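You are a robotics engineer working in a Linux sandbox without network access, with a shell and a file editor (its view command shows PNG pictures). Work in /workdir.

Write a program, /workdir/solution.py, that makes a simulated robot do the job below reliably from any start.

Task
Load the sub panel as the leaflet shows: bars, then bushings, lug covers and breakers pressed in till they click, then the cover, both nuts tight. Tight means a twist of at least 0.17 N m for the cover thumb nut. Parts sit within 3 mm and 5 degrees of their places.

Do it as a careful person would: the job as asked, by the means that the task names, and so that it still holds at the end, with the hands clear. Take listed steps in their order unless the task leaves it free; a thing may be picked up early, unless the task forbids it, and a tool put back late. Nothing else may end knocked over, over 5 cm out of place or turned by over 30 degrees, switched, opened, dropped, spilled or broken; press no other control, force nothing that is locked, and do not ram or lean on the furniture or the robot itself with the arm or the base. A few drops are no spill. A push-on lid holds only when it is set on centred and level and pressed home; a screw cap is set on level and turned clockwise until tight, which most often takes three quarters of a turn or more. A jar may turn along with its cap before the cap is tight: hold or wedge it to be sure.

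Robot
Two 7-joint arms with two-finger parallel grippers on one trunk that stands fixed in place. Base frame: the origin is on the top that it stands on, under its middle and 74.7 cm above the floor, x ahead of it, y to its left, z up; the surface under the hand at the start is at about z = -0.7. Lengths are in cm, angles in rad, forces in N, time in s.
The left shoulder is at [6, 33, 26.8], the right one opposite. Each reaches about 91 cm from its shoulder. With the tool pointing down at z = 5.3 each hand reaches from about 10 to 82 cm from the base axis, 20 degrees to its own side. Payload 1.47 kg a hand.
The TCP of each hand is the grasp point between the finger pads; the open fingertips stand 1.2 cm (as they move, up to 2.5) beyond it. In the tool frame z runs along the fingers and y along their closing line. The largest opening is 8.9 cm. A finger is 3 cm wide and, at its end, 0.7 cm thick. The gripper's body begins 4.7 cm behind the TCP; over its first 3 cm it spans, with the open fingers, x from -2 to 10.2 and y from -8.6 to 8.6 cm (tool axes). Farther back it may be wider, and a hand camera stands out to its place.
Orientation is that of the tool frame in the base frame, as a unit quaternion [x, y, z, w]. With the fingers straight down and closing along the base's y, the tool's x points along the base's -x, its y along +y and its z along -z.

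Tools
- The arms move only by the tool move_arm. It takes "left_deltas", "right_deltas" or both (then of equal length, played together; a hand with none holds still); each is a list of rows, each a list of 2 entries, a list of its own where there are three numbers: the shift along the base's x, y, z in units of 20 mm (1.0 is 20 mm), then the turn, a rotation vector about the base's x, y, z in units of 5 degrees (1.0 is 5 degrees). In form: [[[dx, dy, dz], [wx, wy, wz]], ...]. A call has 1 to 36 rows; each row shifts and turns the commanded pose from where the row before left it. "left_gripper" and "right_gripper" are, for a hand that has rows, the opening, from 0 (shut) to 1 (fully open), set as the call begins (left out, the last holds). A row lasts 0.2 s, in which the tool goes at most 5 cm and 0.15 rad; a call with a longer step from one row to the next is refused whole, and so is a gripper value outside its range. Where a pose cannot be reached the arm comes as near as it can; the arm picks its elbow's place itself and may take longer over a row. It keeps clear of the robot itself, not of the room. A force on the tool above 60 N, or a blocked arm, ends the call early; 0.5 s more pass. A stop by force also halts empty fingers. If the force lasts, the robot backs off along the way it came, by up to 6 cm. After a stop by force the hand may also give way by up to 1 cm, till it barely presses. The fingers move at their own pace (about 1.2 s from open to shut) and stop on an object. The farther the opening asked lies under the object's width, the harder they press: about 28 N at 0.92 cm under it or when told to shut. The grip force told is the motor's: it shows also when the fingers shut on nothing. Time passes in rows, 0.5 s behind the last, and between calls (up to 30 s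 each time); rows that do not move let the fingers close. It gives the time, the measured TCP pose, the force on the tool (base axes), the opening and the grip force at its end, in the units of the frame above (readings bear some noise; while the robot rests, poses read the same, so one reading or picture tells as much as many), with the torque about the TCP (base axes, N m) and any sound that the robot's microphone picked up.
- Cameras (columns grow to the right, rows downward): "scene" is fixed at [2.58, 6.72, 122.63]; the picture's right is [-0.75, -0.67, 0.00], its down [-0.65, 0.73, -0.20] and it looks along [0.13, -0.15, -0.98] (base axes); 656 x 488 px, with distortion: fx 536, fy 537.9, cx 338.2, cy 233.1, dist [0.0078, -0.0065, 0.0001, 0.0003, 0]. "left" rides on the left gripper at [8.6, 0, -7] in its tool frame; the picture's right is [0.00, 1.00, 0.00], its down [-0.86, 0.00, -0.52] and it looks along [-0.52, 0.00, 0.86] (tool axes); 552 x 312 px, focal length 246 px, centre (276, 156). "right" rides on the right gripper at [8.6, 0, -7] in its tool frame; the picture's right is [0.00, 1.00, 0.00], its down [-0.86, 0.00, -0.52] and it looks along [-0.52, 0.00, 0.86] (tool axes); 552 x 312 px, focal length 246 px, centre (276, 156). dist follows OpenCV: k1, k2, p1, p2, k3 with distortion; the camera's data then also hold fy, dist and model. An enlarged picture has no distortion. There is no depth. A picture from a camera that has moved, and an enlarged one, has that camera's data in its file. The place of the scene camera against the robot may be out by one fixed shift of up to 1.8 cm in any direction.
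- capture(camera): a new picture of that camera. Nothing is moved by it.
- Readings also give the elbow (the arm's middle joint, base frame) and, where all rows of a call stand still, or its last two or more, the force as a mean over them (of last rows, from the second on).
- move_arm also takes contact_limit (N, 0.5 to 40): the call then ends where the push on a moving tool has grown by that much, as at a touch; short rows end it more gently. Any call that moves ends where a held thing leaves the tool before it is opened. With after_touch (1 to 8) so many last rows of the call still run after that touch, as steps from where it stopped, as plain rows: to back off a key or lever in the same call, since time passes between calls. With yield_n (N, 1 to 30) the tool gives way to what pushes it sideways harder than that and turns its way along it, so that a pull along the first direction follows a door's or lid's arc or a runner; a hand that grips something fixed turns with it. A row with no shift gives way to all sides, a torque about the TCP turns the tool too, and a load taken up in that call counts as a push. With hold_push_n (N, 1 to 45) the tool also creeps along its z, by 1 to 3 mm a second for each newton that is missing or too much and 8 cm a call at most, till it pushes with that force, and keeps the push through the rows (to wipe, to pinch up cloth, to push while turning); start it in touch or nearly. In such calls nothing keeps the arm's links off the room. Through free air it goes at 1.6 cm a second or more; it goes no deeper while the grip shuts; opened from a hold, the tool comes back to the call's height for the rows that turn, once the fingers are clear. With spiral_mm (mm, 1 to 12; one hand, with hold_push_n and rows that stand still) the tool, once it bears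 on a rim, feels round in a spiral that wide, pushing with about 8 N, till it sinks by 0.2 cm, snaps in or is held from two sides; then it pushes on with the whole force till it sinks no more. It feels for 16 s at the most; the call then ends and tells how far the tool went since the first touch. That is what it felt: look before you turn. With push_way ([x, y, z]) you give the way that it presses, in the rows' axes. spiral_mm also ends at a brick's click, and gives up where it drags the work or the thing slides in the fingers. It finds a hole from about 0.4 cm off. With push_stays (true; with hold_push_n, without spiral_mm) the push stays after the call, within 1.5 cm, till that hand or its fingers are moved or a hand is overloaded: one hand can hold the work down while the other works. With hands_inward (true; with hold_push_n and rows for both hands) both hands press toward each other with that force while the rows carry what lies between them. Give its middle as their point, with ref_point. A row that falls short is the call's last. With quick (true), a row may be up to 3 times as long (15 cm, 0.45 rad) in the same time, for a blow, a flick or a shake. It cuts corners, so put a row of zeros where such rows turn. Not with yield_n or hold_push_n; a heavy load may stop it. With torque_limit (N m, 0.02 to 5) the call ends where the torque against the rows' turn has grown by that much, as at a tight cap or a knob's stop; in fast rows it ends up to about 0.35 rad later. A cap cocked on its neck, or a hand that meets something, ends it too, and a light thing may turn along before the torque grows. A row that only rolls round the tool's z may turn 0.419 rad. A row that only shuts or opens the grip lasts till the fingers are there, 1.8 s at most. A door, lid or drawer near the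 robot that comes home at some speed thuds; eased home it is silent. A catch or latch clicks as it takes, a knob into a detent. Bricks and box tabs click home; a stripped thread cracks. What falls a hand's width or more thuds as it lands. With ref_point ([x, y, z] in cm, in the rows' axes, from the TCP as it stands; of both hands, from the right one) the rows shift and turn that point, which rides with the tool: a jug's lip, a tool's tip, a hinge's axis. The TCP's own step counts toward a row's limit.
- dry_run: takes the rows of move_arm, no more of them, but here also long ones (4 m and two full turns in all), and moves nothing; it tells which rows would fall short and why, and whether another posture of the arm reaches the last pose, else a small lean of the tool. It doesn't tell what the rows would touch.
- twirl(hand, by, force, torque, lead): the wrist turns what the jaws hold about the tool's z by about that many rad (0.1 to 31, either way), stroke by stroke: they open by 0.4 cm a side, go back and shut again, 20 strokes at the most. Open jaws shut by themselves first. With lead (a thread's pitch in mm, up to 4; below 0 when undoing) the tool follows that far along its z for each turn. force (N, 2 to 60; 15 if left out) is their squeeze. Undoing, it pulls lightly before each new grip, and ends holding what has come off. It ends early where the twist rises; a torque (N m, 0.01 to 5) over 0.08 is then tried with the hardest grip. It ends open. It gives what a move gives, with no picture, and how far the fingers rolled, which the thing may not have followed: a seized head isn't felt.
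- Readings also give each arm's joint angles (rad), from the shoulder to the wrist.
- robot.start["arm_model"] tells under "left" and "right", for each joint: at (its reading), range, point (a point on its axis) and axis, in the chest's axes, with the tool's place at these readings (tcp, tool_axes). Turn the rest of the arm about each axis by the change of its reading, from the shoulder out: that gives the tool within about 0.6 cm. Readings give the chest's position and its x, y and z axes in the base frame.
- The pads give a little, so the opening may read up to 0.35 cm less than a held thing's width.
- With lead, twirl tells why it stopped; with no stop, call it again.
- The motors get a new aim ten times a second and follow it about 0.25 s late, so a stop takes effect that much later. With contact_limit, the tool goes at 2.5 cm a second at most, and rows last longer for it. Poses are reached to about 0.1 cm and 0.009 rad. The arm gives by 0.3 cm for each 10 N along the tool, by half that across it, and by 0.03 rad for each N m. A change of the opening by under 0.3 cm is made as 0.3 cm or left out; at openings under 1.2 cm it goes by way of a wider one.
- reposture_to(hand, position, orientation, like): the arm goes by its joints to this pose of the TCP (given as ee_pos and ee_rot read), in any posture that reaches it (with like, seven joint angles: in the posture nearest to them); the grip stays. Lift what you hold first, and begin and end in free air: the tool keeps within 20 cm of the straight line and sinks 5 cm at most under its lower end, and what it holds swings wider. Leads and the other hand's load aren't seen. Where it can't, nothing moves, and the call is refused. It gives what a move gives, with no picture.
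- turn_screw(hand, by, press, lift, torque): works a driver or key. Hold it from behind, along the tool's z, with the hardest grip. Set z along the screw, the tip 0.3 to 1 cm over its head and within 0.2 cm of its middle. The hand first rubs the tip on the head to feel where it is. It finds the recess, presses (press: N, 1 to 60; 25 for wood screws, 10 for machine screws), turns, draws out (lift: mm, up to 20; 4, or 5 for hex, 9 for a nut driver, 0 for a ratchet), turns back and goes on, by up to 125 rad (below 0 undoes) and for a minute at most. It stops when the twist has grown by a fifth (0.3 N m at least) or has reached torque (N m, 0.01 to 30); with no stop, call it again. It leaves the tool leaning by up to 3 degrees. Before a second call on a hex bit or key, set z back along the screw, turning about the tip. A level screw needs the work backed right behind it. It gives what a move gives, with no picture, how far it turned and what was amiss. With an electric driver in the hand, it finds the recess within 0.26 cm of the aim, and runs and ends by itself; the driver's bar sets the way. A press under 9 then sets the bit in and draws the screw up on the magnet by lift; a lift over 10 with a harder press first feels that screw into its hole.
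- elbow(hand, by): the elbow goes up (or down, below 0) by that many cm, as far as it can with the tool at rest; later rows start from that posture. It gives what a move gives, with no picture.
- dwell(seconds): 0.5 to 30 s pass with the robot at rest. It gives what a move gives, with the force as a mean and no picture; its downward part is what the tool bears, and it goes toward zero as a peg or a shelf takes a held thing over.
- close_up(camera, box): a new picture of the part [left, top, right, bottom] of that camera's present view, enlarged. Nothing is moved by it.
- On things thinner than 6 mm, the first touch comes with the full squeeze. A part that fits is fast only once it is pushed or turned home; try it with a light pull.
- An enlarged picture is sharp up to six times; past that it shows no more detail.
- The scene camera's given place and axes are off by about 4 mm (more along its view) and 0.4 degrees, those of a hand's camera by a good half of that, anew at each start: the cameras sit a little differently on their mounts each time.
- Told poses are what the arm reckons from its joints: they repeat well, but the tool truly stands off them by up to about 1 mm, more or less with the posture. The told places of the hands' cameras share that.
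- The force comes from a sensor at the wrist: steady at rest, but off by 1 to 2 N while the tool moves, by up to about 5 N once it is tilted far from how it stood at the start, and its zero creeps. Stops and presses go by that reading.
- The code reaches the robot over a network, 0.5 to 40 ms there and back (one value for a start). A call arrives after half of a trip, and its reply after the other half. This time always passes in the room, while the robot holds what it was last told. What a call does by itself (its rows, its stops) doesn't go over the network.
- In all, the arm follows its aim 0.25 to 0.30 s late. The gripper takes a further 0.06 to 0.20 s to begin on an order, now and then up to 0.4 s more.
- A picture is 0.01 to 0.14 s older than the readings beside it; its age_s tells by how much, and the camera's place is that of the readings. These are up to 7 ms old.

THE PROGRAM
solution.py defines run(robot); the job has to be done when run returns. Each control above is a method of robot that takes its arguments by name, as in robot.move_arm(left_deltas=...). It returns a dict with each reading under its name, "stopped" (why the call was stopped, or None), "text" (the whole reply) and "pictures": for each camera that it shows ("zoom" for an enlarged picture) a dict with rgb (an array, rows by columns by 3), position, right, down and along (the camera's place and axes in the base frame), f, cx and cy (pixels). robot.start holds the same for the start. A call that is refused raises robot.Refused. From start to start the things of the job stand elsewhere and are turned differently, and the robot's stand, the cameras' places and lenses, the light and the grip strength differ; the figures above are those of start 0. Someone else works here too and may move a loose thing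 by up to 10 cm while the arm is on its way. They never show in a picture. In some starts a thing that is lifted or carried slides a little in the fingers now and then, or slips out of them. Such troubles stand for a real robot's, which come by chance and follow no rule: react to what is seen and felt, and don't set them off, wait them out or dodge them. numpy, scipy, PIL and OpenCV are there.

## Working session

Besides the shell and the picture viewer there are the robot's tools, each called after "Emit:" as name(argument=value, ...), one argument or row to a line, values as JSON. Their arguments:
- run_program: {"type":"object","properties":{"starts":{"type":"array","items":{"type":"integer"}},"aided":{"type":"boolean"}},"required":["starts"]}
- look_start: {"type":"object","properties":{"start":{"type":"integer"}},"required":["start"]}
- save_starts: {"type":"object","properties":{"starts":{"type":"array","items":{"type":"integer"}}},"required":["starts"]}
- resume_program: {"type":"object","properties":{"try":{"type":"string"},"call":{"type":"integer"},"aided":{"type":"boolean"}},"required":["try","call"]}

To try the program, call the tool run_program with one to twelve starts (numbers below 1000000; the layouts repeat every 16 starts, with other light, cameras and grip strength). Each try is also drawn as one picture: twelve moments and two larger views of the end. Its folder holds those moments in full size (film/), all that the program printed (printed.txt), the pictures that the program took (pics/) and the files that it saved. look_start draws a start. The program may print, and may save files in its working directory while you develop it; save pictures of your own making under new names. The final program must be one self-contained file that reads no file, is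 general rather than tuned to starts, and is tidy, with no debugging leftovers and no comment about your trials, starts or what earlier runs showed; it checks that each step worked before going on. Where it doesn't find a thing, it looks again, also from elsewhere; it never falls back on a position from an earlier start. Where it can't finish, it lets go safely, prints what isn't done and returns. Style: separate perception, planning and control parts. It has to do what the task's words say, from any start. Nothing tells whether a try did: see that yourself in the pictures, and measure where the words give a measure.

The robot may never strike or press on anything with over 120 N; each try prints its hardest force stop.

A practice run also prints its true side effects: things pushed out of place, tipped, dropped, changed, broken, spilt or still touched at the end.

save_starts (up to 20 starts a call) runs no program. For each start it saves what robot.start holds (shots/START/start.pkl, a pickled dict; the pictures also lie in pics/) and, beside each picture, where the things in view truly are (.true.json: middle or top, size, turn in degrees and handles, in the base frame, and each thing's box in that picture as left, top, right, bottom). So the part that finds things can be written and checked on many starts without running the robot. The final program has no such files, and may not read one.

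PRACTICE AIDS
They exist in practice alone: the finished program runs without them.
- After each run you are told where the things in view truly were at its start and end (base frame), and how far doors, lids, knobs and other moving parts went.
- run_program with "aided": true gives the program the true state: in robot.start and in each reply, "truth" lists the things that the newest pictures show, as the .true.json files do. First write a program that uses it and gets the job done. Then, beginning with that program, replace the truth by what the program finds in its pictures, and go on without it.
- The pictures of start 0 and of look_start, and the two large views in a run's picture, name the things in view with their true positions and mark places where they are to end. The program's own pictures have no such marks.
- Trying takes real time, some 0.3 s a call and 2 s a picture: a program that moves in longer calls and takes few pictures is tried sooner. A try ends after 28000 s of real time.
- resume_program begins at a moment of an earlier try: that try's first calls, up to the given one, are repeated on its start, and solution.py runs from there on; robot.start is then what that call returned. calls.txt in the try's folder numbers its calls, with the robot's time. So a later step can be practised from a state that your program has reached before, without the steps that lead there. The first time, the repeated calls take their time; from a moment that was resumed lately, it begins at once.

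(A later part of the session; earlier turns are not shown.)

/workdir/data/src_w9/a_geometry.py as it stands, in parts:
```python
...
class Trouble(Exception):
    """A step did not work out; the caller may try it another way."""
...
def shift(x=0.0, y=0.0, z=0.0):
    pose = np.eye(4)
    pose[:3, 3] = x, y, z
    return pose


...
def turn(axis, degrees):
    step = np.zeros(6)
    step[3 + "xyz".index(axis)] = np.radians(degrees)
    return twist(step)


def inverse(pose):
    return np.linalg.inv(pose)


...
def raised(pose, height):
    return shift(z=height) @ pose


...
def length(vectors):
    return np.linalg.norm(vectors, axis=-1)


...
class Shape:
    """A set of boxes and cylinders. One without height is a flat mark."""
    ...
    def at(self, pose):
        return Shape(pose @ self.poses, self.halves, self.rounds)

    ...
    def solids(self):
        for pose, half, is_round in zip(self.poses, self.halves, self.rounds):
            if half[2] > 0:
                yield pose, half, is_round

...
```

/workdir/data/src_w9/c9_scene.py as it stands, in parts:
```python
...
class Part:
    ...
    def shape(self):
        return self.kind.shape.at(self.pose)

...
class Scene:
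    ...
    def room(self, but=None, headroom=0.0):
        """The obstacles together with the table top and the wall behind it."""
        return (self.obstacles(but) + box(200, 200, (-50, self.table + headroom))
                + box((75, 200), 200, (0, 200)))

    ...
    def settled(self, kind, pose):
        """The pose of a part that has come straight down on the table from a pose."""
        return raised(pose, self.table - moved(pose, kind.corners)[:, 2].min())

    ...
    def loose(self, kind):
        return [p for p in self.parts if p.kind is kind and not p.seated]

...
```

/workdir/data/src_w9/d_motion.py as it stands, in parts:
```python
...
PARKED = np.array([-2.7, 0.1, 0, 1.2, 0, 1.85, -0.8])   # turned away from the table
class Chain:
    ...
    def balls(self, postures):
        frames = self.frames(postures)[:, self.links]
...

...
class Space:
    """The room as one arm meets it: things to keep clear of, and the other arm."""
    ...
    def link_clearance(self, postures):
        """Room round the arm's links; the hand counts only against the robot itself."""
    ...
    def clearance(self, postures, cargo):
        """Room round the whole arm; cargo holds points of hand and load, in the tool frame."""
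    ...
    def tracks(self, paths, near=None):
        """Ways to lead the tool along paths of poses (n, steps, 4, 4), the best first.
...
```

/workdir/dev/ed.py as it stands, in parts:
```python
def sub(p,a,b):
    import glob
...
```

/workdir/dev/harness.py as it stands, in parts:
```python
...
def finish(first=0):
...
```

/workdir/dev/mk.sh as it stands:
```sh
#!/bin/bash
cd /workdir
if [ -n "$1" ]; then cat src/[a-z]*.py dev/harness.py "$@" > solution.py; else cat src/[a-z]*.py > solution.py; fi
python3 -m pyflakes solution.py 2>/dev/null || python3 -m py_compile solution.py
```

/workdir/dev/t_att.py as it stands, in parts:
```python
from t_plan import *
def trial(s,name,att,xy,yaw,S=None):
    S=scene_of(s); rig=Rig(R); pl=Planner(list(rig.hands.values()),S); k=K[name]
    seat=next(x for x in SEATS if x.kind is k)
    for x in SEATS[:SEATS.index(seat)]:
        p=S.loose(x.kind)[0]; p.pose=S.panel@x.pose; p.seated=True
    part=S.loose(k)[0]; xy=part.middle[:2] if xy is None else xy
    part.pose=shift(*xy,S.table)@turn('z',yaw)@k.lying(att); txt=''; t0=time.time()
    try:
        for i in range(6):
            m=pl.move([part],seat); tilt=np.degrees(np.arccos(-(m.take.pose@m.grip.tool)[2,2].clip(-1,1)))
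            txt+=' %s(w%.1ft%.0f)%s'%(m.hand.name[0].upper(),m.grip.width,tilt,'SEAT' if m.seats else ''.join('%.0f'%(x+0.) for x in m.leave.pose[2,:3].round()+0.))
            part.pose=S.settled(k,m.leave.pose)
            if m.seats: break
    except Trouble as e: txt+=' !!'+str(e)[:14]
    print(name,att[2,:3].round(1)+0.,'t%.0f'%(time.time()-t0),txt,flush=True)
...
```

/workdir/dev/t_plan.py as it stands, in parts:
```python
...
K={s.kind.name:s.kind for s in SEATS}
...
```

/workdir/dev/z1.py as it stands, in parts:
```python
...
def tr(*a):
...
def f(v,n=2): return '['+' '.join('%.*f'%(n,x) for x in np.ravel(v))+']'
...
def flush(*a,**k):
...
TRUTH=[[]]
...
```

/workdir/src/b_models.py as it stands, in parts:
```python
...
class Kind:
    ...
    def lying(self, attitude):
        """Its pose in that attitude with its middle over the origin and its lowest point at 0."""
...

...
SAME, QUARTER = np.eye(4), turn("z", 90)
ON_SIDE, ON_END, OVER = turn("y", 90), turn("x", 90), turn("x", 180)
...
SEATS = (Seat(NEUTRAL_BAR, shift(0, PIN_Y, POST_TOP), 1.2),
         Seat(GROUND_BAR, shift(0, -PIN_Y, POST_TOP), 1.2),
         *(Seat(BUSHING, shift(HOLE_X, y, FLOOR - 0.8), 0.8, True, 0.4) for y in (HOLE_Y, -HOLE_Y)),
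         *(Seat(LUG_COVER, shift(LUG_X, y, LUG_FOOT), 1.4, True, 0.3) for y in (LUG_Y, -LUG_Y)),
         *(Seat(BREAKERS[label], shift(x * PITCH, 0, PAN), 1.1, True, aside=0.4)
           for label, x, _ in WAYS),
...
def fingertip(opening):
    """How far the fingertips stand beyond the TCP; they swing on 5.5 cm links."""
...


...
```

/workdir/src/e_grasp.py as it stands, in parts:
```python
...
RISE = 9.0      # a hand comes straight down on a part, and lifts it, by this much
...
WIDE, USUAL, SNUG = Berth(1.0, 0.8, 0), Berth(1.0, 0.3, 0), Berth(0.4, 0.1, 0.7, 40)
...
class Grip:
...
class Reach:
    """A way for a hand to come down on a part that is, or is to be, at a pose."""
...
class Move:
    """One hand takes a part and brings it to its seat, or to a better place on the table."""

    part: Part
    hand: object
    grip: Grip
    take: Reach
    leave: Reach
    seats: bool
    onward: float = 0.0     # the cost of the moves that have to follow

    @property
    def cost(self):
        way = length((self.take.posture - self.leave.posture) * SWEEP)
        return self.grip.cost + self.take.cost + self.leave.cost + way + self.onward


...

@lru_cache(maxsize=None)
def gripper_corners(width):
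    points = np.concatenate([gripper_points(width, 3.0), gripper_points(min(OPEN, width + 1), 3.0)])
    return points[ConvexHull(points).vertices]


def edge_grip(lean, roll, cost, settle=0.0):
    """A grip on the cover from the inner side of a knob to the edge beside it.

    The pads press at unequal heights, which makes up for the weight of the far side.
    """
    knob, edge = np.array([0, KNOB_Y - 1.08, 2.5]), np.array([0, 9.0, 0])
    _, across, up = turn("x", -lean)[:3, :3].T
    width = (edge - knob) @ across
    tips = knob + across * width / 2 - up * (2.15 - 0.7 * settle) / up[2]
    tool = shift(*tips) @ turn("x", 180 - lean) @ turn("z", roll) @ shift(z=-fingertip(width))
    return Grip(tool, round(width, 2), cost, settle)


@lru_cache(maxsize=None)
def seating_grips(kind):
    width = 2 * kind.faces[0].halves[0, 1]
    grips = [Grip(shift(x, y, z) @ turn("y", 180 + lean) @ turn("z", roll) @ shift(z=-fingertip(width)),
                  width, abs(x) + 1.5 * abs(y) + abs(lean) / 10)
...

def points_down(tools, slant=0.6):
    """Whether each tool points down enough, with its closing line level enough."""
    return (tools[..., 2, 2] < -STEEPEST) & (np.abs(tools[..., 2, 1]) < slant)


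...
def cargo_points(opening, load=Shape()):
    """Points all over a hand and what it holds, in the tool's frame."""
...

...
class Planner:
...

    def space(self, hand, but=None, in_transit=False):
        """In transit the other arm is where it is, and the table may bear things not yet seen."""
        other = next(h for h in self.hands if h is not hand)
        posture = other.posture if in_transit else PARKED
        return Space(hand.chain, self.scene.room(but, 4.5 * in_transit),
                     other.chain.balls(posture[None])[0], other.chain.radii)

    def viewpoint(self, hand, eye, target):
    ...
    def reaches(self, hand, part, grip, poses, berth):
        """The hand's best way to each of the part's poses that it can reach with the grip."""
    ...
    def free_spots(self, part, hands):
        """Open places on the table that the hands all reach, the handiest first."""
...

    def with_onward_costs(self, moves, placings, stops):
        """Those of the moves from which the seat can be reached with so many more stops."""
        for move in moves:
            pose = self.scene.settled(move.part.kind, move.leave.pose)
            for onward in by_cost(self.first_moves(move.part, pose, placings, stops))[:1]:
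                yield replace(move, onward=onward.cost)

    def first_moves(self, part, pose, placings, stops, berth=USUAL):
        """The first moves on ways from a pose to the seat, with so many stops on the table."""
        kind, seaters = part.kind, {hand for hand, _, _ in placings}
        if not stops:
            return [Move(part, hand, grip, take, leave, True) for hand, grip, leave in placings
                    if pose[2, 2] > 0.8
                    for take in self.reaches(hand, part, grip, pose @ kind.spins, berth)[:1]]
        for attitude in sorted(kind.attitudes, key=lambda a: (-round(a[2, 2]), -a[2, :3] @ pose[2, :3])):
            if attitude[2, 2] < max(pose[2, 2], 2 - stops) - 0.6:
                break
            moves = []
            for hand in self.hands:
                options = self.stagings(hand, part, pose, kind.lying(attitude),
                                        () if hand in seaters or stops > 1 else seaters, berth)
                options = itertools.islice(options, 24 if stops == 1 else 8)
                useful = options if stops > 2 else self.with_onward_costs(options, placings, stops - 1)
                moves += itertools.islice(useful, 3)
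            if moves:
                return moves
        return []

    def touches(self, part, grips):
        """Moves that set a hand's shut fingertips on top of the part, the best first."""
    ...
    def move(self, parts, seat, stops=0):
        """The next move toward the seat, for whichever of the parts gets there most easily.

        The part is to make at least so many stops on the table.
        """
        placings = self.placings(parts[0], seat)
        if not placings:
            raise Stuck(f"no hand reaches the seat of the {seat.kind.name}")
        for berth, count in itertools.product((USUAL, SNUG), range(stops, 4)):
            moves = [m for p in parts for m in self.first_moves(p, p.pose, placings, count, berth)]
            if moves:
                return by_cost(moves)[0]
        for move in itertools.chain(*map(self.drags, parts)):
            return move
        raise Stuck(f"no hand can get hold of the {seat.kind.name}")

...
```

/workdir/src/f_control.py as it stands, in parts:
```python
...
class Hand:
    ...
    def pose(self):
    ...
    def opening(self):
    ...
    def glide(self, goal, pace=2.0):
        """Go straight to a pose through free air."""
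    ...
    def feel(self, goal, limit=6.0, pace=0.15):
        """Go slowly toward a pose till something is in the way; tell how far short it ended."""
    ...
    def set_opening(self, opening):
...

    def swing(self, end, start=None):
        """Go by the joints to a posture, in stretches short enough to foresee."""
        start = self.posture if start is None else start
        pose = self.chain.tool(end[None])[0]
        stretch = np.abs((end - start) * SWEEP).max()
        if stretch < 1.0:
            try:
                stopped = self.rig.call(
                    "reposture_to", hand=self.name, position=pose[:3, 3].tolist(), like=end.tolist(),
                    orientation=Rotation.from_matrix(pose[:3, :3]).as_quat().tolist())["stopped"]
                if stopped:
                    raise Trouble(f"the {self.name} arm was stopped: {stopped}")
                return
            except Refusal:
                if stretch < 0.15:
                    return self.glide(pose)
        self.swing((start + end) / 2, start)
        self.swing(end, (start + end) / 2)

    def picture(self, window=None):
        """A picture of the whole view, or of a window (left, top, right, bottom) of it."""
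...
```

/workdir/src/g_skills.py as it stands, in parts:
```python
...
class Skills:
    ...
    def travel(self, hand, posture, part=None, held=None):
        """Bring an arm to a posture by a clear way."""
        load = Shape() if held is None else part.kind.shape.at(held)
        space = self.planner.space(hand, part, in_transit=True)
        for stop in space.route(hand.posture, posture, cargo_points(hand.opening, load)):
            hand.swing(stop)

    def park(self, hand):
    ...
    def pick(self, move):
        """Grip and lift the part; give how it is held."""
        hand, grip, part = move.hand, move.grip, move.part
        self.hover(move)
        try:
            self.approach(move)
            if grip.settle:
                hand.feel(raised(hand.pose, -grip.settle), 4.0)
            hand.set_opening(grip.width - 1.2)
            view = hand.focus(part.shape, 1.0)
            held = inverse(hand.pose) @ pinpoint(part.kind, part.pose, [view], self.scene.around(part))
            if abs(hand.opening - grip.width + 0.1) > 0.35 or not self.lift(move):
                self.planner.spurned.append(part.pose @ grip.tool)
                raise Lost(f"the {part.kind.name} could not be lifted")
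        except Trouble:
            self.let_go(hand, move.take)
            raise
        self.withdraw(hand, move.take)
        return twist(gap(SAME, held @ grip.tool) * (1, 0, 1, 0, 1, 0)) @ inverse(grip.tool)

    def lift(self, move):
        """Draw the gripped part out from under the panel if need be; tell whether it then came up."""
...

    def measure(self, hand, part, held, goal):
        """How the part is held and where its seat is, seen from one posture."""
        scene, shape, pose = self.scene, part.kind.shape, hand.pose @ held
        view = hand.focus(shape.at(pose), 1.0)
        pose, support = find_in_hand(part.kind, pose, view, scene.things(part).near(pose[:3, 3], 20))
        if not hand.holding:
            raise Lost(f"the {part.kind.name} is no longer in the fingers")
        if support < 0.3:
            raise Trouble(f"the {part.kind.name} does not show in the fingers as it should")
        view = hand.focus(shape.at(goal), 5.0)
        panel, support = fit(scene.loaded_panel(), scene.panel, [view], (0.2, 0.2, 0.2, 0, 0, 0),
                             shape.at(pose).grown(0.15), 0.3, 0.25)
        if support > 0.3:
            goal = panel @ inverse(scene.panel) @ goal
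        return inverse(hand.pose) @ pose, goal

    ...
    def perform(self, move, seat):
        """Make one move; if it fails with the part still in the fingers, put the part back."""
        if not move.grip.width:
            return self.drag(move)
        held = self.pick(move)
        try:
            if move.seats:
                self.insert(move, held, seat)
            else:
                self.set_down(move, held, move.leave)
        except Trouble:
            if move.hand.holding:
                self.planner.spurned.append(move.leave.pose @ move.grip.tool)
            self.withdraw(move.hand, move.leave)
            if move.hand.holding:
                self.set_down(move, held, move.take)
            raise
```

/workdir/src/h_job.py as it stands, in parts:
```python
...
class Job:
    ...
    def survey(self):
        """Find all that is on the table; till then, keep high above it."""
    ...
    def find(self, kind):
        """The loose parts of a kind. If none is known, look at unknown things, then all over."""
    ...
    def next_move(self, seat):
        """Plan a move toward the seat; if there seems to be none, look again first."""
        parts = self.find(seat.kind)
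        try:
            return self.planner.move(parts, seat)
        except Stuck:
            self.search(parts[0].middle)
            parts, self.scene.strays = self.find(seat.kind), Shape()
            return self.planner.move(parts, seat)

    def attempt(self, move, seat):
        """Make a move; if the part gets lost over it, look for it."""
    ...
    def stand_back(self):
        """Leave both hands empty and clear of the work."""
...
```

```bash
cd /workdir; cp -r src data/src_w10; cat dev/ed.py; cat > dev/r.py <<'EOF'
from ed import *
g='/workdir/src/e_grasp.py'
sub(g,'''    onward: float = 0.0     # the cost of the moves that have to follow
''','''    onward: float = 0.0     # the cost of the moves that have to follow
    then: object = None     # the move of the other hand, if that takes the part over in the air
''')
sub(g,'''def points_down(tools''','''@lru_cache(maxsize=None)
def passing_grips(kind):
    """Pairs of grips that share a part which is too thin to be turned over on the table.

    The first comes from below the part or from its side, the second from above.
    """
    def grip(tips, width):
        return Grip(tips @ shift(z=-fingertip(width)), width, 0)

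    frame, (long, wide, high), is_round = next(kind.faces[0].solids())
    if is_round:
        gives = [frame @ shift(z=-0.08), frame @ shift(z=-1.58) @ ON_SIDE @ shift(z=0.7)]
        gets = [frame @ shift(z=0.08) @ turn(axis, 180) for axis in "xy"]
        return [(grip(gives[a], 2 * wide), grip(gets[b], 2 * wide)) for a, b in ((0, 0), (0, 1), (1, 0))]
    if long < 4:
        return []
    get = grip(frame @ shift(x=-2.0, z=-0.1) @ turn("y", 180), 2 * wide)
    return [(grip(frame @ shift(x=x) @ turn("x", angle) @ shift(z=depth - 0.3), 2 * half), get)
            for x in (2.3, 4.5)
            for angle, half, depth in ((0, wide, high), (90, high, wide), (-90, high, wide))]


def points_down(tools''')
sub(g,'''    def with_onward_costs(''','''    def presentings(self, hand, part, grip, poses):
        """By the number of the pose: cost and postures of a way along the tool to the part in the air."""
        space, cargo, found = self.space(hand, part), cargo_points(grip.opening(USUAL)), {}
        paths = np.stack([poses @ grip.tool @ shift(z=-back) for back in (RISE, RISE / 2, 0)], 1)
        for cost, k, track in space.tracks(paths):
            if k not in found and space.clearance(track, cargo).min() > 2.5:
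                found[k] = cost, track
        return found

    def meetings(self, part, giver, give, taker, get):
        """Pairs of reaches with which both hands hold the part in the air, low over open table first."""
        ways = np.array([turn("z", yaw) @ turn("x", tilt) @ turn("z", roll) for yaw in range(0, 360, 30)
                         for tilt in (45, 90) for roll in range(0, 360, 90)])
        for hand, grip in ((giver, give), (taker, get)):
            along = (ways @ grip.tool)[:, :3, 2]
            ways = ways[(along[:, 2] < 0.1) & (along[:, 1] * hand.chain.side < -0.3)]
        spots = [raised(spot, 16) for spot in self.free_spots(part, self.hands)]
        for spot in spots + [shift(x, 0, self.scene.table + 26) for x in (40, 30)]:
            poses = spot @ ways
            offers = self.presentings(giver, part, give, poses)
            accepts = self.presentings(taker, part, get, poses) if offers else {}
            for k in sorted(offers.keys() & accepts.keys(), key=lambda k: offers[k][0] + accepts[k][0]):
                offer = Reach(offers[k][0], poses[k], offers[k][1][-1], give.opening(USUAL))
                accept = Reach(accepts[k][0], poses[k], accepts[k][1][0], get.opening(USUAL))
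                if self.space(taker, part, offer.posture).link_clearance(accept.posture[None])[0] > 2.5:
                    yield offer, accept

    def passes(self, part, pose, berth):
        """For each hand, a move in which it passes the part to the other, which sets it down upright."""
        upright = np.array([turn("z", a) @ part.kind.lying(SAME) for a in range(0, 360, 30)])
        for giver, taker in (self.hands, self.hands[::-1]):
            moves = (Move(part, giver, give, take, offer, False, accept.cost + leave.cost,
                          Move(part, taker, get, accept, leave, False))
                     for give, get in passing_grips(part.kind)
                     for take in self.reaches(giver, part, give, pose @ part.kind.spins, berth)[:1]
                     for spot in self.free_spots(part, self.hands)
                     for leave in self.reaches(taker, part, get, spot @ upright, WIDE)[:1]
                     for offer, accept in self.meetings(part, giver, give, taker, get))
            yield from itertools.islice(moves, 1)

    def with_onward_costs(''')
sub(g,'''    def space(self, hand, but=None, in_transit=False):
        """In transit the other arm is where it is, and the table may bear things not yet seen."""
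        other = next(h for h in self.hands if h is not hand)
        posture = other.posture if in_transit else PARKED
        return Space(hand.chain, self.scene.room(but, 4.5 * in_transit),
                     other.chain.balls(posture[None])[0], other.chain.radii)
''','''    def space(self, hand, but=None, other_posture=PARKED, headroom=0.0):
        other = next(h for h in self.hands if h is not hand).chain
        return Space(hand.chain, self.scene.room(but, headroom),
                     other.balls(other_posture[None])[0], other.radii)
''')
sub(g,'''            if moves:
                return moves
        return []

    def touches''','''            if moves:
                return moves
        return list(self.passes(part, pose, berth)) if stops == 1 else []

    def touches''')
sub(g,'''        for berth, count in itertools.product((USUAL, SNUG), range(stops, 4)):
''','''        for berth, count in (*itertools.product((USUAL, SNUG), range(stops, 3)), (USUAL, 3), (SNUG, 3)):
''')
s='/workdir/src/g_skills.py'
sub(s,'''        """Bring an arm to a posture by a clear way."""
        load = Shape() if held is None else part.kind.shape.at(held)
        space = self.planner.space(hand, part, in_transit=True)
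''','''        """Bring an arm to a posture by a clear way, above anything that may lie about unseen."""
        load = Shape() if held is None else part.kind.shape.at(held)
        space = self.planner.space(hand, part, self.rig.other(hand).posture, headroom=4.5)
''')
sub(s,'''    def measure(self''','''    def hand_over(self, move, held):
        """Pass the part to the other hand in the air; whichever hand ends up empty is parked."""
        giver, taker, part, grip = move.hand, move.then.hand, move.part, move.then.grip
        self.travel(giver, move.leave.posture, part, held)
        part.pose = giver.pose @ held
        taker.set_opening(move.then.take.opening)
        self.travel(taker, move.then.take.posture)
        taker.feel(part.pose @ grip.tool @ shift(z=-2.0), 6.0, 0.4)
        taker.feel(part.pose @ grip.tool, 3.0)
        taken = taker.grasp(grip.width)
        empty = giver if taken else taker
        empty.set_opening((move.take if taken else move.then.take).opening)
        empty.glide(empty.pose @ shift(z=-RISE), 1.0)
        self.park(empty)
        if not taken:
            raise Trouble(f"the other hand did not get hold of the {part.kind.name}")

    def measure(self''')
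sub(s,'''            hand.set_opening(grip.width - 1.2)
            view''','''            taken = hand.grasp(grip.width)
            view''')
sub(s,'''if abs(hand.opening - grip.width + 0.1) > 0.35 or not self.lift(move):''','''if not (taken and self.lift(move)):''')
sub(s,'''        try:
            if move.seats:
                self.insert''','''        try:
            if move.then:
                self.hand_over(move, held)
                move, held = replace(move.then, take=move.then.leave), inverse(move.then.grip.tool)
            if move.seats:
                self.insert''')
c='/workdir/src/f_control.py'
sub(c,'''    def swing(self''','''    def grasp(self, width):
        """Shut the fingers firmly; tell whether they have stopped on something of that width."""
        self.set_opening(max(0.0, width - 1.2))
        return self.holding and abs(self.opening - width + 0.1) < 0.35

    def swing(self''')
j='/workdir/src/h_job.py'
sub(j,'''            parts, self.scene.strays = self.find(seat.kind), Shape()
''','''            parts, self.scene.strays = self.find(seat.kind), Shape()
            self.planner.spurned.clear()
''')
sub('/workdir/dev/t_att.py',"            part.pose=S.settled(k,m.leave.pose)\n","            if m.then: txt+='>PASS%s c%.0f/%.0f'%(m.leave.pose[:3,3].round(),m.leave.cost,m.then.take.cost)\n            part.pose=S.settled(k,(m.then or m).leave.pose)\n")
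EOF
cd dev; python3 r.py && (timeout 500 python3 t_att.py 16 "ground bar" "bushing" & timeout 500 python3 t_att.py 20 "thumb nut" "neutral bar"; wait)
```

```text
def sub(p,a,b):
    import glob
    p=p if '/' in p else glob.glob('/workdir/src/'+p+'*')[0]
    s=open(p).read(); assert s.count(a)==1,(p,a,s.count(a)); open(p,'w').write(s.replace(a,b))
def between(p,a,z,b):
    """replace from the start of a up to (not including) z"""
    import glob
    p=p if '/' in p else glob.glob('/workdir/src/'+p+'*')[0]
    s=open(p).read(); assert s.count(a)==1,(p,a,s.count(a)); i=s.index(a); j=s.index(z,i+1) if z else len(s); open(p,'w').write(s[:i]+b+s[j:])
ground bar [ 0. -1.  0.] t3  L(w1.6t0)-101>PASS[26. 34. 15.] c2/1 R(w1.1t0)SEAT
thumb nut [-1.  0.  0.] t3  L(w2.6t0)-101>PASS[50.  0. 15.] c0/0 R(w2.6t0)SEAT
ground bar [0. 1. 0.] t2  L(w1.6t0)-101>PASS[26. 34. 15.] c2/1 R(w1.1t0)SEAT
thumb nut [ 0.  0. -1.] t3  L(w2.6t0)0-10>PASS[50.  0. 15.] c1/1 R(w2.6t0)SEAT
thumb nut [0. 0. 1.] t1  L(w2.6t0)SEAT
ground bar [ 0.  0. -1.] t3  R(w1.1t0)100>PASS[26. 34. 15.] c2/1 R(w1.1t0)SEAT
ground bar [0. 0. 1.] t1  R(w1.1t0)SEAT
bushing [0. 0. 1.] t1  R(w2.9t0)SEAT
bushing [ 0.  0. -1.] t2  R(w2.9t0)010>PASS[46. -8. 15.] c1/1 L(w2.9t0)SEAT
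bushing [-1.  0.  0.] t5  R(w2.9t61)001 R(w2.9t0)SEAT
neutral bar [ 0. -1.  0.] t61  R(w1.6t15)0-10 R(w1.6t15)0-10 R(w1.6t15)0-10 R(w1.6t15)0-10 R(w1.6t15)0-10 R(w1.6t15)0-10
neutral bar [0. 1. 0.] t56  R(w1.6t15)010 R(w1.6t15)010 R(w1.6t15)010 R(w1.6t15)010 R(w1.6t15)010 R(w1.6t15)010
neutral bar [ 0.  0. -1.] t8  R(w1.1t15)00-1 R(w1.1t15)00-1 R(w1.1t15)00-1 R(w1.1t15)00-1 R(w1.1t15)00-1 R(w1.1t15)00-1
neutral bar [0. 0. 1.] t0  R(w1.1t0)SEAT
```

```bash
cd /workdir; cat > dev/r.py <<'EOF'
from ed import *
sub('e_','''                     for spot in self.free_spots(part, self.hands)
                     for leave''','''                     for hands in (self.hands, [taker]) for spot in self.free_spots(part, hands)
                     for leave''')
EOF
cd dev; python3 r.py && (timeout 550 python3 t_att.py 20 "neutral bar" "bushing" & (for s in 18 21 24 27; do echo $s; timeout 130 python3 t_att.py $s "ground bar" "thumb nut" | cut -c1-130; done); wait)
```

```text
18
neutral bar [ 0. -1.  0.] t2  R(w1.6t0)011>PASS[40.  0. 25.] c1/0 L(w1.1t0)SEAT
neutral bar [0. 1. 0.] t2  R(w1.6t0)011>PASS[40.  0. 25.] c1/0 L(w1.1t0)SEAT
neutral bar [ 0.  0. -1.] t2  R(w1.1t0)010>PASS[40.  0. 25.] c0/0 L(w1.1t0)SEAT
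neutral bar [0. 0. 1.] t1  R(w1.1t0)SEAT
bushing [0. 0. 1.] t1  R(w2.9t0)SEAT
bushing [ 0.  0. -1.] t3  L(w2.9t0)0-10>PASS[52. -4. 15.] c1/1 R(w2.9t0)SEAT
bushing [-1.  0.  0.] t5  L(w2.9t30)001 L(w2.9t0)SEAT
ground bar [ 0. -1.  0.] t3  L(w1.6t0)011>PASS[46. -6. 15.] c0/1 R(w1.1t0)SEAT
ground bar [0. 1. 0.] t3  L(w1.6t0)011>PASS[46. -6. 15.] c0/1 R(w1.1t0)SEAT
ground bar [ 0.  0. -1.] t3  R(w1.1t0)010>PASS[46. -6. 15.] c1/1 R(w1.1t0)SEAT
ground bar [0. 0. 1.] t1  R(w1.1t0)SEAT
thumb nut [-1.  0.  0.] t43  R(w0.0t0)-100 R(w2.6t12)-100 R(w2.6t0)-101>PASS[ 30. -14.  15.] c0/1 L(w2.6t0)SEAT
thumb nut [ 0.  0. -1.] t20  !!no hand can ge
thumb nut [0. 0. 1.] t40  !!no hand can ge
21
ground bar [ 0. -1.  0.] t2  L(w1.6t0)011>PASS[ 48. -10.  15.] c1/1 R(w1.1t0)SEAT
ground bar [0. 1. 0.] t1  R(w1.6t0)011>PASS[ 48. -10.  15.] c1/1 R(w1.1t0)SEAT
ground bar [ 0.  0. -1.] t2  R(w1.1t0)010>PASS[ 48. -10.  15.] c1/1 R(w1.1t0)SEAT
ground bar [0. 0. 1.] t1  R(w1.1t0)SEAT
thumb nut [-1.  0.  0.] t13  !!no hand can ge
thumb nut [ 0.  0. -1.] t5  !!no hand can ge
thumb nut [0. 0. 1.] t8  R(w2.6t15)001 R(w2.6t0)SEAT
24
ground bar [ 0. -1.  0.] t1  R(w1.6t0)011>PASS[46.  4. 15.] c1/1 L(w1.1t0)SEAT
ground bar [0. 1. 0.] t1  R(w1.6t0)011>PASS[46.  4. 15.] c1/1 L(w1.1t0)SEAT
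ground bar [ 0.  0. -1.] t1  R(w1.1t0)010>PASS[46.  4. 15.] c1/1 L(w1.1t0)SEAT
ground bar [0. 0. 1.] t0  R(w1.1t0)SEAT
thumb nut [-1.  0.  0.] t2  L(w2.6t0)-101>PASS[46.  0. 15.] c0/0 R(w2.6t0)SEAT
thumb nut [ 0.  0. -1.] t2  R(w2.6t0)010>PASS[46.  0. 15.] c1/1 R(w2.6t0)SEAT
thumb nut [0. 0. 1.] t1  R(w2.6t0)SEAT
27
ground bar [ 0. -1.  0.] t1  R(w1.6t0)011>PASS[52. 16. 16.] c2/0 L(w1.1t0)SEAT
ground bar [0. 1. 0.] t1  R(w1.6t0)0-11>PASS[52. 16. 16.] c1/1 L(w1.1t0)SEAT
ground bar [ 0.  0. -1.] t1  R(w1.1t0)100>PASS[52. 16. 16.] c1/1 L(w1.1t0)SEAT
ground bar [0. 0. 1.] t2  R(w1.1t30)001 R(w1.1t0)SEAT
thumb nut [-1.  0.  0.] t12  R(w2.6t15)-100 R(w2.6t0)-101>PASS[48.  2. 16.] c0/0 R(w2.6t0)SEAT
thumb nut [ 0.  0. -1.] t10  L(w2.6t60)-100 L(w2.6t0)-101>PASS[48.  2. 16.] c0/0 R(w2.6t0)SEAT
thumb nut [0. 0. 1.] t6  L(w2.6t0)001 R(w2.6t0)SEAT
```

```bash
cd /workdir; cat dev/x2.py; cat > dev/x3.py <<'EOF'
def run(robot):
    job=Job(robot); pl=job.planner; S=job.scene
    try:
        job.survey()
        for name,att,idx in (('bushing',OVER,(0,1)),('thumb nut',OVER,(0,1)),('neutral bar',None,(1,2)),('ground bar',OVER,(0,))):
            k=K[name]; move=None
            for part in S.loose(k):
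              for giver,taker in (job.hands,job.hands[::-1]):
                for i in idx:
                    get,give=passing_grips(k)[i]
                    a=att if att is not None else next(t for t in k.attitudes if (t@get.tool)[2,2]<-0.9)
                    ups=np.array([turn('z',x)@k.lying(a) for x in range(0,360,30)])
                    move=move or next((Move(part,giver,give,take,offer,False,0,Move(part,taker,get,accept,leave,False))
                      for take in pl.reaches(giver,part,give,part.pose@k.spins,USUAL)[:1] for spot in pl.free_spots(part,[taker])
                      for leave in pl.reaches(taker,part,get,spot@ups,WIDE)[:1] for offer,accept in pl.meetings(part,giver,give,taker,get)),None)
            if not move: tr('no move',name); continue
            job.attempt(move,None); part=move.part
            T=lambda:[(t['name'],t['centre'],t.get('tilt')) for t in TRUTH[0] if length(np.array(t['centre'])-part.middle)<3]
            move.then.hand.picture(); tr('  truth',f(part.middle),T())
            seat=next(s for s in SEATS if s.kind is k)
            for _ in range(3):
                if part not in S.parts: break
                m=pl.move([part],seat)
                if m.seats: break
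                job.attempt(m,seat); (m.then or m).hand.picture(); tr('  truth',f(part.middle),T())
        job.stand_back()
    finally: flush(); finish()
EOF
dev/mk.sh dev/z1.py dev/x3.py; cd dev; (nohup python3 t_plan.py 18 21 24 27 28 29 30 31 17 25 26 16 19 20 22 23 > /workdir/data/tplan_w10.txt 2>&1 &)
```

```text
def run(robot):
    job=Job(robot); S=job.scene; sk=job.skills; pl=job.planner; rng=np.random.default_rng(int(abs(sum(robot.start['pictures']['left']['rgb'][::9,::9].astype(int).ravel())))); out=[]
    try:
        job.survey(); parts=[p for p in S.parts if p.kind is not COVER]; rng.shuffle(parts); cover=S.loose(COVER)[0]
        spots=[(-10,0),(9,0),(0,0)]; 
        for i,part in enumerate(parts):
          try:
            seat=next(s for s in SEATS if s.kind is part.kind); m=pl.move([part],seat)
            if not m.grip.width: continue
            hand=m.hand; where='panel' if i in (1,5,9,12) else 'cover' if i==7 else 'table'; before=[]
            if where=='panel':
                subject=box(15.5,9,(FLOOR,RIM+2)).at(S.panel); spot=moved(S.panel,np.array([[rng.uniform(-12,12),rng.uniform(-5,5),15]]))[0]
            elif where=='cover':
                subject=box(15.5,9,(0,4)).at(cover.pose); spot=moved(cover.pose,np.array([[rng.uniform(-10,10),rng.uniform(-5,5),9]]))[0]
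            else: spot=list(pl.free_spots(part,[hand]))[rng.integers(3)][:3,3]+(0,0,15)
            if where!='table': before=job.views_of(subject,30,(12,8))
            held=sk.pick(m); sp=pl.space(hand,part,True); q=None
            for _ in range(40):
                T=shift(*spot)@turn('z',rng.uniform(0,360))@turn('x',180-rng.uniform(10,55))@turn('z',rng.uniform(0,360))@shift(z=-2)
                t=sp.tracks(T[None,None])
                if t and sp.clearance(t[0][2],cargo_points(hand.opening,part.kind.shape.at(held)))[0]>1: q=t[0][2][0]; break
            if q is None: sk.set_down(m,held,m.take); continue
            sk.travel(hand,q,part,held); hand.set_opening(OPEN); S.parts.remove(part); job.rig.call('dwell',seconds=2)
            after=[]
            for v in before: after+=sk.look_from(next(h for h in job.hands if h.lens is v.lens),v.posture,subject)
            target=np.append(spot[:2],S.table); wide=[]
            if where=='table': wide=sk.look_around(hand,[(target + (x, y, 32), target + (y / 3, x / 3, 0)) for x, y in ((-12, 0), (0, 12), (12, 0), (0, -12))])
            key={'neutral bar':'silver','ground bar':'copper','60 A breaker':'black double','30 A breaker':'gray double','20 A breaker':'gray single','15 A breaker':'black single','GFI breaker':'white','bushing':'bushing','lug cover':'lug','thumb nut':'nut'}[part.kind.name]
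            ts=[t for v in after+wide for t in SHOTS[v.number]['truth'] if key in t['name'] and all(length(p.middle-t['centre'])>1 for p in S.parts) and all(length(np.subtract(o['truth']['centre'],t['centre']))>1 for o in out)]
            if not ts: tr('lost',part.kind.name); continue
            t=min(ts,key=lambda t:length(spot-t['centre'])); c=np.array(t['centre']); r=length(moved(inverse(part.kind.middle),part.kind.corners)).max()
            st=state(job); S.fixtures=S.fixtures+box(r*0.5,r*0.5,(t['foot_top_z'][0],t['foot_top_z'][1])).at(shift(*c[:2]))
            close=job.views_of(box(r,r,1).at(shift(*c)),20,(8,8) if where=='panel' else (14,14))
            out.append(dict(kind=part.kind.name,where=where,truth=t,state=st,**{k:[v.number for v in vs] for k,vs in dict(before=before,after=after,wide=wide,close=close).items()}))
            tr(part.kind.name,where,f(spot,0),t['centre'],t['tilt'],len(before),len(close)); pickle.dump(out,open('drops.pkl','wb'))
          except Trouble as e:
            tr('trouble',e)
            if hand.holding: hand.set_opening(OPEN)
    finally: finish()
```

Emit:
run_program(
  starts=[27,28,29],
  aided=true,
)

```text
start 27: the program ran to its end; ended at 728 s after 481 calls; force stops 0; side effects: none; picture: runs/052_start27/film.png
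truly, at the start (base frame, cm): silver neutral bar middle [46.4, -56.4, 0.4], turned 10.0 degrees; copper ground bar middle [22.8, -39.3, 0.4], turned 160.0 degrees; gray panel cover middle [26.1, 16.2, 2.3], turned 174.0 degrees; black double breaker middle [12.6, -23.1, 2.1], turned 13.0 degrees; gray single breaker middle [37.7, -46.7, 0.9], turned 27.0 degrees; black single breaker middle [25.2, -48.1, 0.9], turned -55.0 degrees; gray double breaker middle [41.3, -32.9, 2.1], turned -119.0 degrees; black single breaker middle [38.7, -63.7, 0.9], turned 104.0 degrees; black cable bushing middle [12.9, -5.5, 0.8], turned -179.0 degrees; yellow lug cover middle [47.3, -2.3, 0.7], turned 103.0 degrees; cover thumb nut middle [40.9, -5.9, 0.4], turned -119.0 degrees; black cable bushing middle [39.9, -0.1, 0.8], turned 123.0 degrees; yellow lug cover middle [49.3, -18.1, 0.7], turned -58.0 degrees; cover thumb nut middle [57.5, 6.0, 0.4], turned 70.0 degrees; leaflet middle [64.0, -23.5, 12.9], turned -94.0 degrees; panel cover rest middle [28.6, 17.3, 0.3], turned -87.0 degrees
truly, at the end (base frame, cm): silver neutral bar middle [60.2, 10.1, 0.4], turned 0.0 degrees; copper ground bar middle [26.1, 34.1, 0.4], turned 120.0 degrees; gray panel cover middle [26.1, 16.2, 2.3], turned 174.0 degrees; black double breaker middle [12.6, -23.1, 2.1], turned 13.0 degrees; gray single breaker middle [37.7, -46.7, 0.9], turned 27.0 degrees; black single breaker middle [25.2, -48.1, 0.9], turned -55.0 degrees; gray double breaker middle [41.3, -32.9, 2.1], turned -119.0 degrees; white single breaker middle [19.8, -67.0, 0.9], turned -65.0 degrees; black single breaker middle [38.7, -63.7, 0.9], turned 104.0 degrees; black cable bushing middle [48.1, 6.0, 0.8], turned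 -56.0 degrees; yellow lug cover middle [47.3, -2.3, 0.7], turned 103.0 degrees; cover thumb nut middle [40.9, -5.9, 0.4], turned -119.0 degrees; black cable bushing middle [39.9, -0.1, 0.8], turned 123.0 degrees; yellow lug cover middle [49.3, -18.1, 0.7], turned -58.0 degrees; cover thumb nut middle [14.1, 0.0, 0.4], turned 113.0 degrees

start 28: the program ran to its end; ended at 691 s after 468 calls; force stops 0; side effects: none; picture: runs/052_start28/film.png
truly, at the start (base frame, cm): silver neutral bar middle [30.8, -56.8, 0.1], turned -28.0 degrees; copper ground bar middle [48.6, -38.8, 0.1], turned 92.0 degrees; gray panel cover middle [47.7, 37.4, 1.7], turned -5.0 degrees; black double breaker middle [19.4, -32.3, 1.8], turned -117.0 degrees; gray single breaker middle [9.1, -12.6, 0.6], turned 87.0 degrees; black single breaker middle [36.2, -29.5, 0.6], turned 14.0 degrees; gray double breaker middle [14.2, -1.9, 1.8], turned -28.0 degrees; white single breaker middle [45.4, -11.8, 0.6], turned -56.0 degrees; black single breaker middle [11.4, -44.3, 0.6], turned -87.0 degrees; black cable bushing middle [50.8, -3.3, 0.5], turned 69.0 degrees; yellow lug cover middle [45.1, -1.2, 0.4], turned -62.0 degrees; black cable bushing middle [15.2, 7.0, 0.5], turned -119.0 degrees; yellow lug cover middle [20.2, 20.0, 0.4], turned 102.0 degrees; cover thumb nut middle [47.4, 8.3, 0.1], turned 81.0 degrees; leaflet middle [64.8, -15.5, 12.6], turned -97.0 degrees
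truly, at the end (base frame, cm): 
Looking again: the thumb nut could not be lifted.

start 29: the program crashed; ended at 151 s after 165 calls; force stops 0; side effects: none; picture: runs/052_start29/film.png
truly, at the start (base frame, cm): silver neutral bar middle [43.9, -63.7, -0.1], turned 20.0 degrees; copper ground bar middle [46.6, -48.1, -0.1], turned -83.0 degrees; gray panel cover middle [36.5, 15.6, 1.8], turned -99.0 degrees; black double breaker middle [55.5, -54.2, 1.6], turned -135.0 degrees; gray single breaker middle [7.4, -48.7, 0.4], turned -41.0 degrees; black single breaker middle [10.4, -60.1, 0.4], turned 164.0 degrees; gray double breaker middle [26.7, -45.5, 1.6], turned 106.0 degrees; white single breaker middle [37.7, -53.8, 0.4], turned -162.0 degrees; black single breaker middle [22.9, -62.4, 0.4], turned -124.0 degrees; yellow lug cover middle [50.3, 2.0, 0.2], turned -22.0 degrees; cover thumb nut middle [48.2, -23.3, -0.1], turned -81.0 degrees; black cable bushing middle [15.9, -24.3, 0.3], turned -40.0 degrees; yellow lug cover middle [39.7, -40.7, 0.2], turned 42.0 degrees; cover thumb nut middle [45.9, -7.7, -0.1], turned 56.0 degrees; panel cover rest middle [42.4, 10.5, -0.2], turned -94.0 degrees
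truly, at the end (base frame, cm): silver neutral bar middle [43.9, -63.7, -0.1], turned 20.0 degrees; copper ground bar middle [46.6, -48.1, -0.1], turned -83.0 degrees; gray panel cover middle [36.5, 15.6, 1.8], turned -99.0 degrees; black double breaker middle [55.5, -54.2, 1.6], turned -135.0 degrees; gray single breaker middle [7.4, -48.7, 0.4], turned -41.0 degrees; black single breaker middle [10.4, -60.1, 0.4], turned 164.0 degrees; gray double breaker middle [26.7, -45.5, 1.6], turned 106.0 degrees; white single breaker middle [37.7, -53.8, 0.4], turned -162.0 degrees; black single breaker middle [22.9, -62.4, 0.4], turned -124.0 degrees; yellow lug cover middle [50.3, 2.0, 0.2], turned -22.0 degrees; cover thumb nut middle [48.2, -23.3, -0.1], turned -81.0 degrees; black cable bushing middle [15.9, -24.3, 0.3], turned -40.0 degrees; yellow lug cover middle [39.7, -40.7, 0.2], turned 42.0 degrees; cover thumb nut middle [45.9, -7.7, -0.1], turned 56.0 degrees; panel cover rest middle [42.4, 10.5, -0.2], turned -94.0 degrees
Traceback (most recent call last):
  File "solution.py", line 2690, in run
    job.survey()
    ~~~~~~~~~~^^
  File "solution.py", line 2442, in survey
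    self.search_strays()
    ~~~~~~~~~~~~~~~~~~^^
  File "solution.py", line 2467, in search_strays
    self.search(patch[:3, 3])
    ~~~~~~~~~~~^^^^^^^^^^^^^^
  File "solution.py", line 2605, in w
    r=fn(*a,**k)
  File "solution.py", line 2462, in search
    self.scene.review(views, cylinder(*place[:2], 46, (-500, 500)))
    ~~~~~~~~~~~~~~~~~^^^^^^^^^^^^^^^^^^^^^^^^^^^^^^^^^^^^^^^^^^^^^^
  File "solution.py", line 2605, in w
    r=fn(*a,**k)
  File "solution.py", line 1166, in review
    self.parts += [Part(*found) for found in find_parts(chart, wanted, self.footprints())]
                                             ~~~~~~~~~~^^^^^^^^^^^^^^^^^^^^^^^^^^^^^^^^^^
  File "solution.py", line 1012, in find_parts
    for score, kind, pose in sightings(chart, wanted, known):
                             ~~~~~~~~~^^^^^^^^^^^^^^^^^^^^^^
  File "solution.py", line 1000, in sightings
    fitted, edges, colours = judge(kind, pose, views, blockers)
                             ~~~~~^^^^^^^^^^^^^^^^^^^^^^^^^^^^^
  File "solution.py", line 978, in judge
    doubt = 4 / max(v.scale(pose[:3, 3]) for v in views)
                ~~~^^^^^^^^^^^^^^^^^^^^^^^^^^^^^^^^^^^^^
ValueError: max() iterable argument is empty
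```

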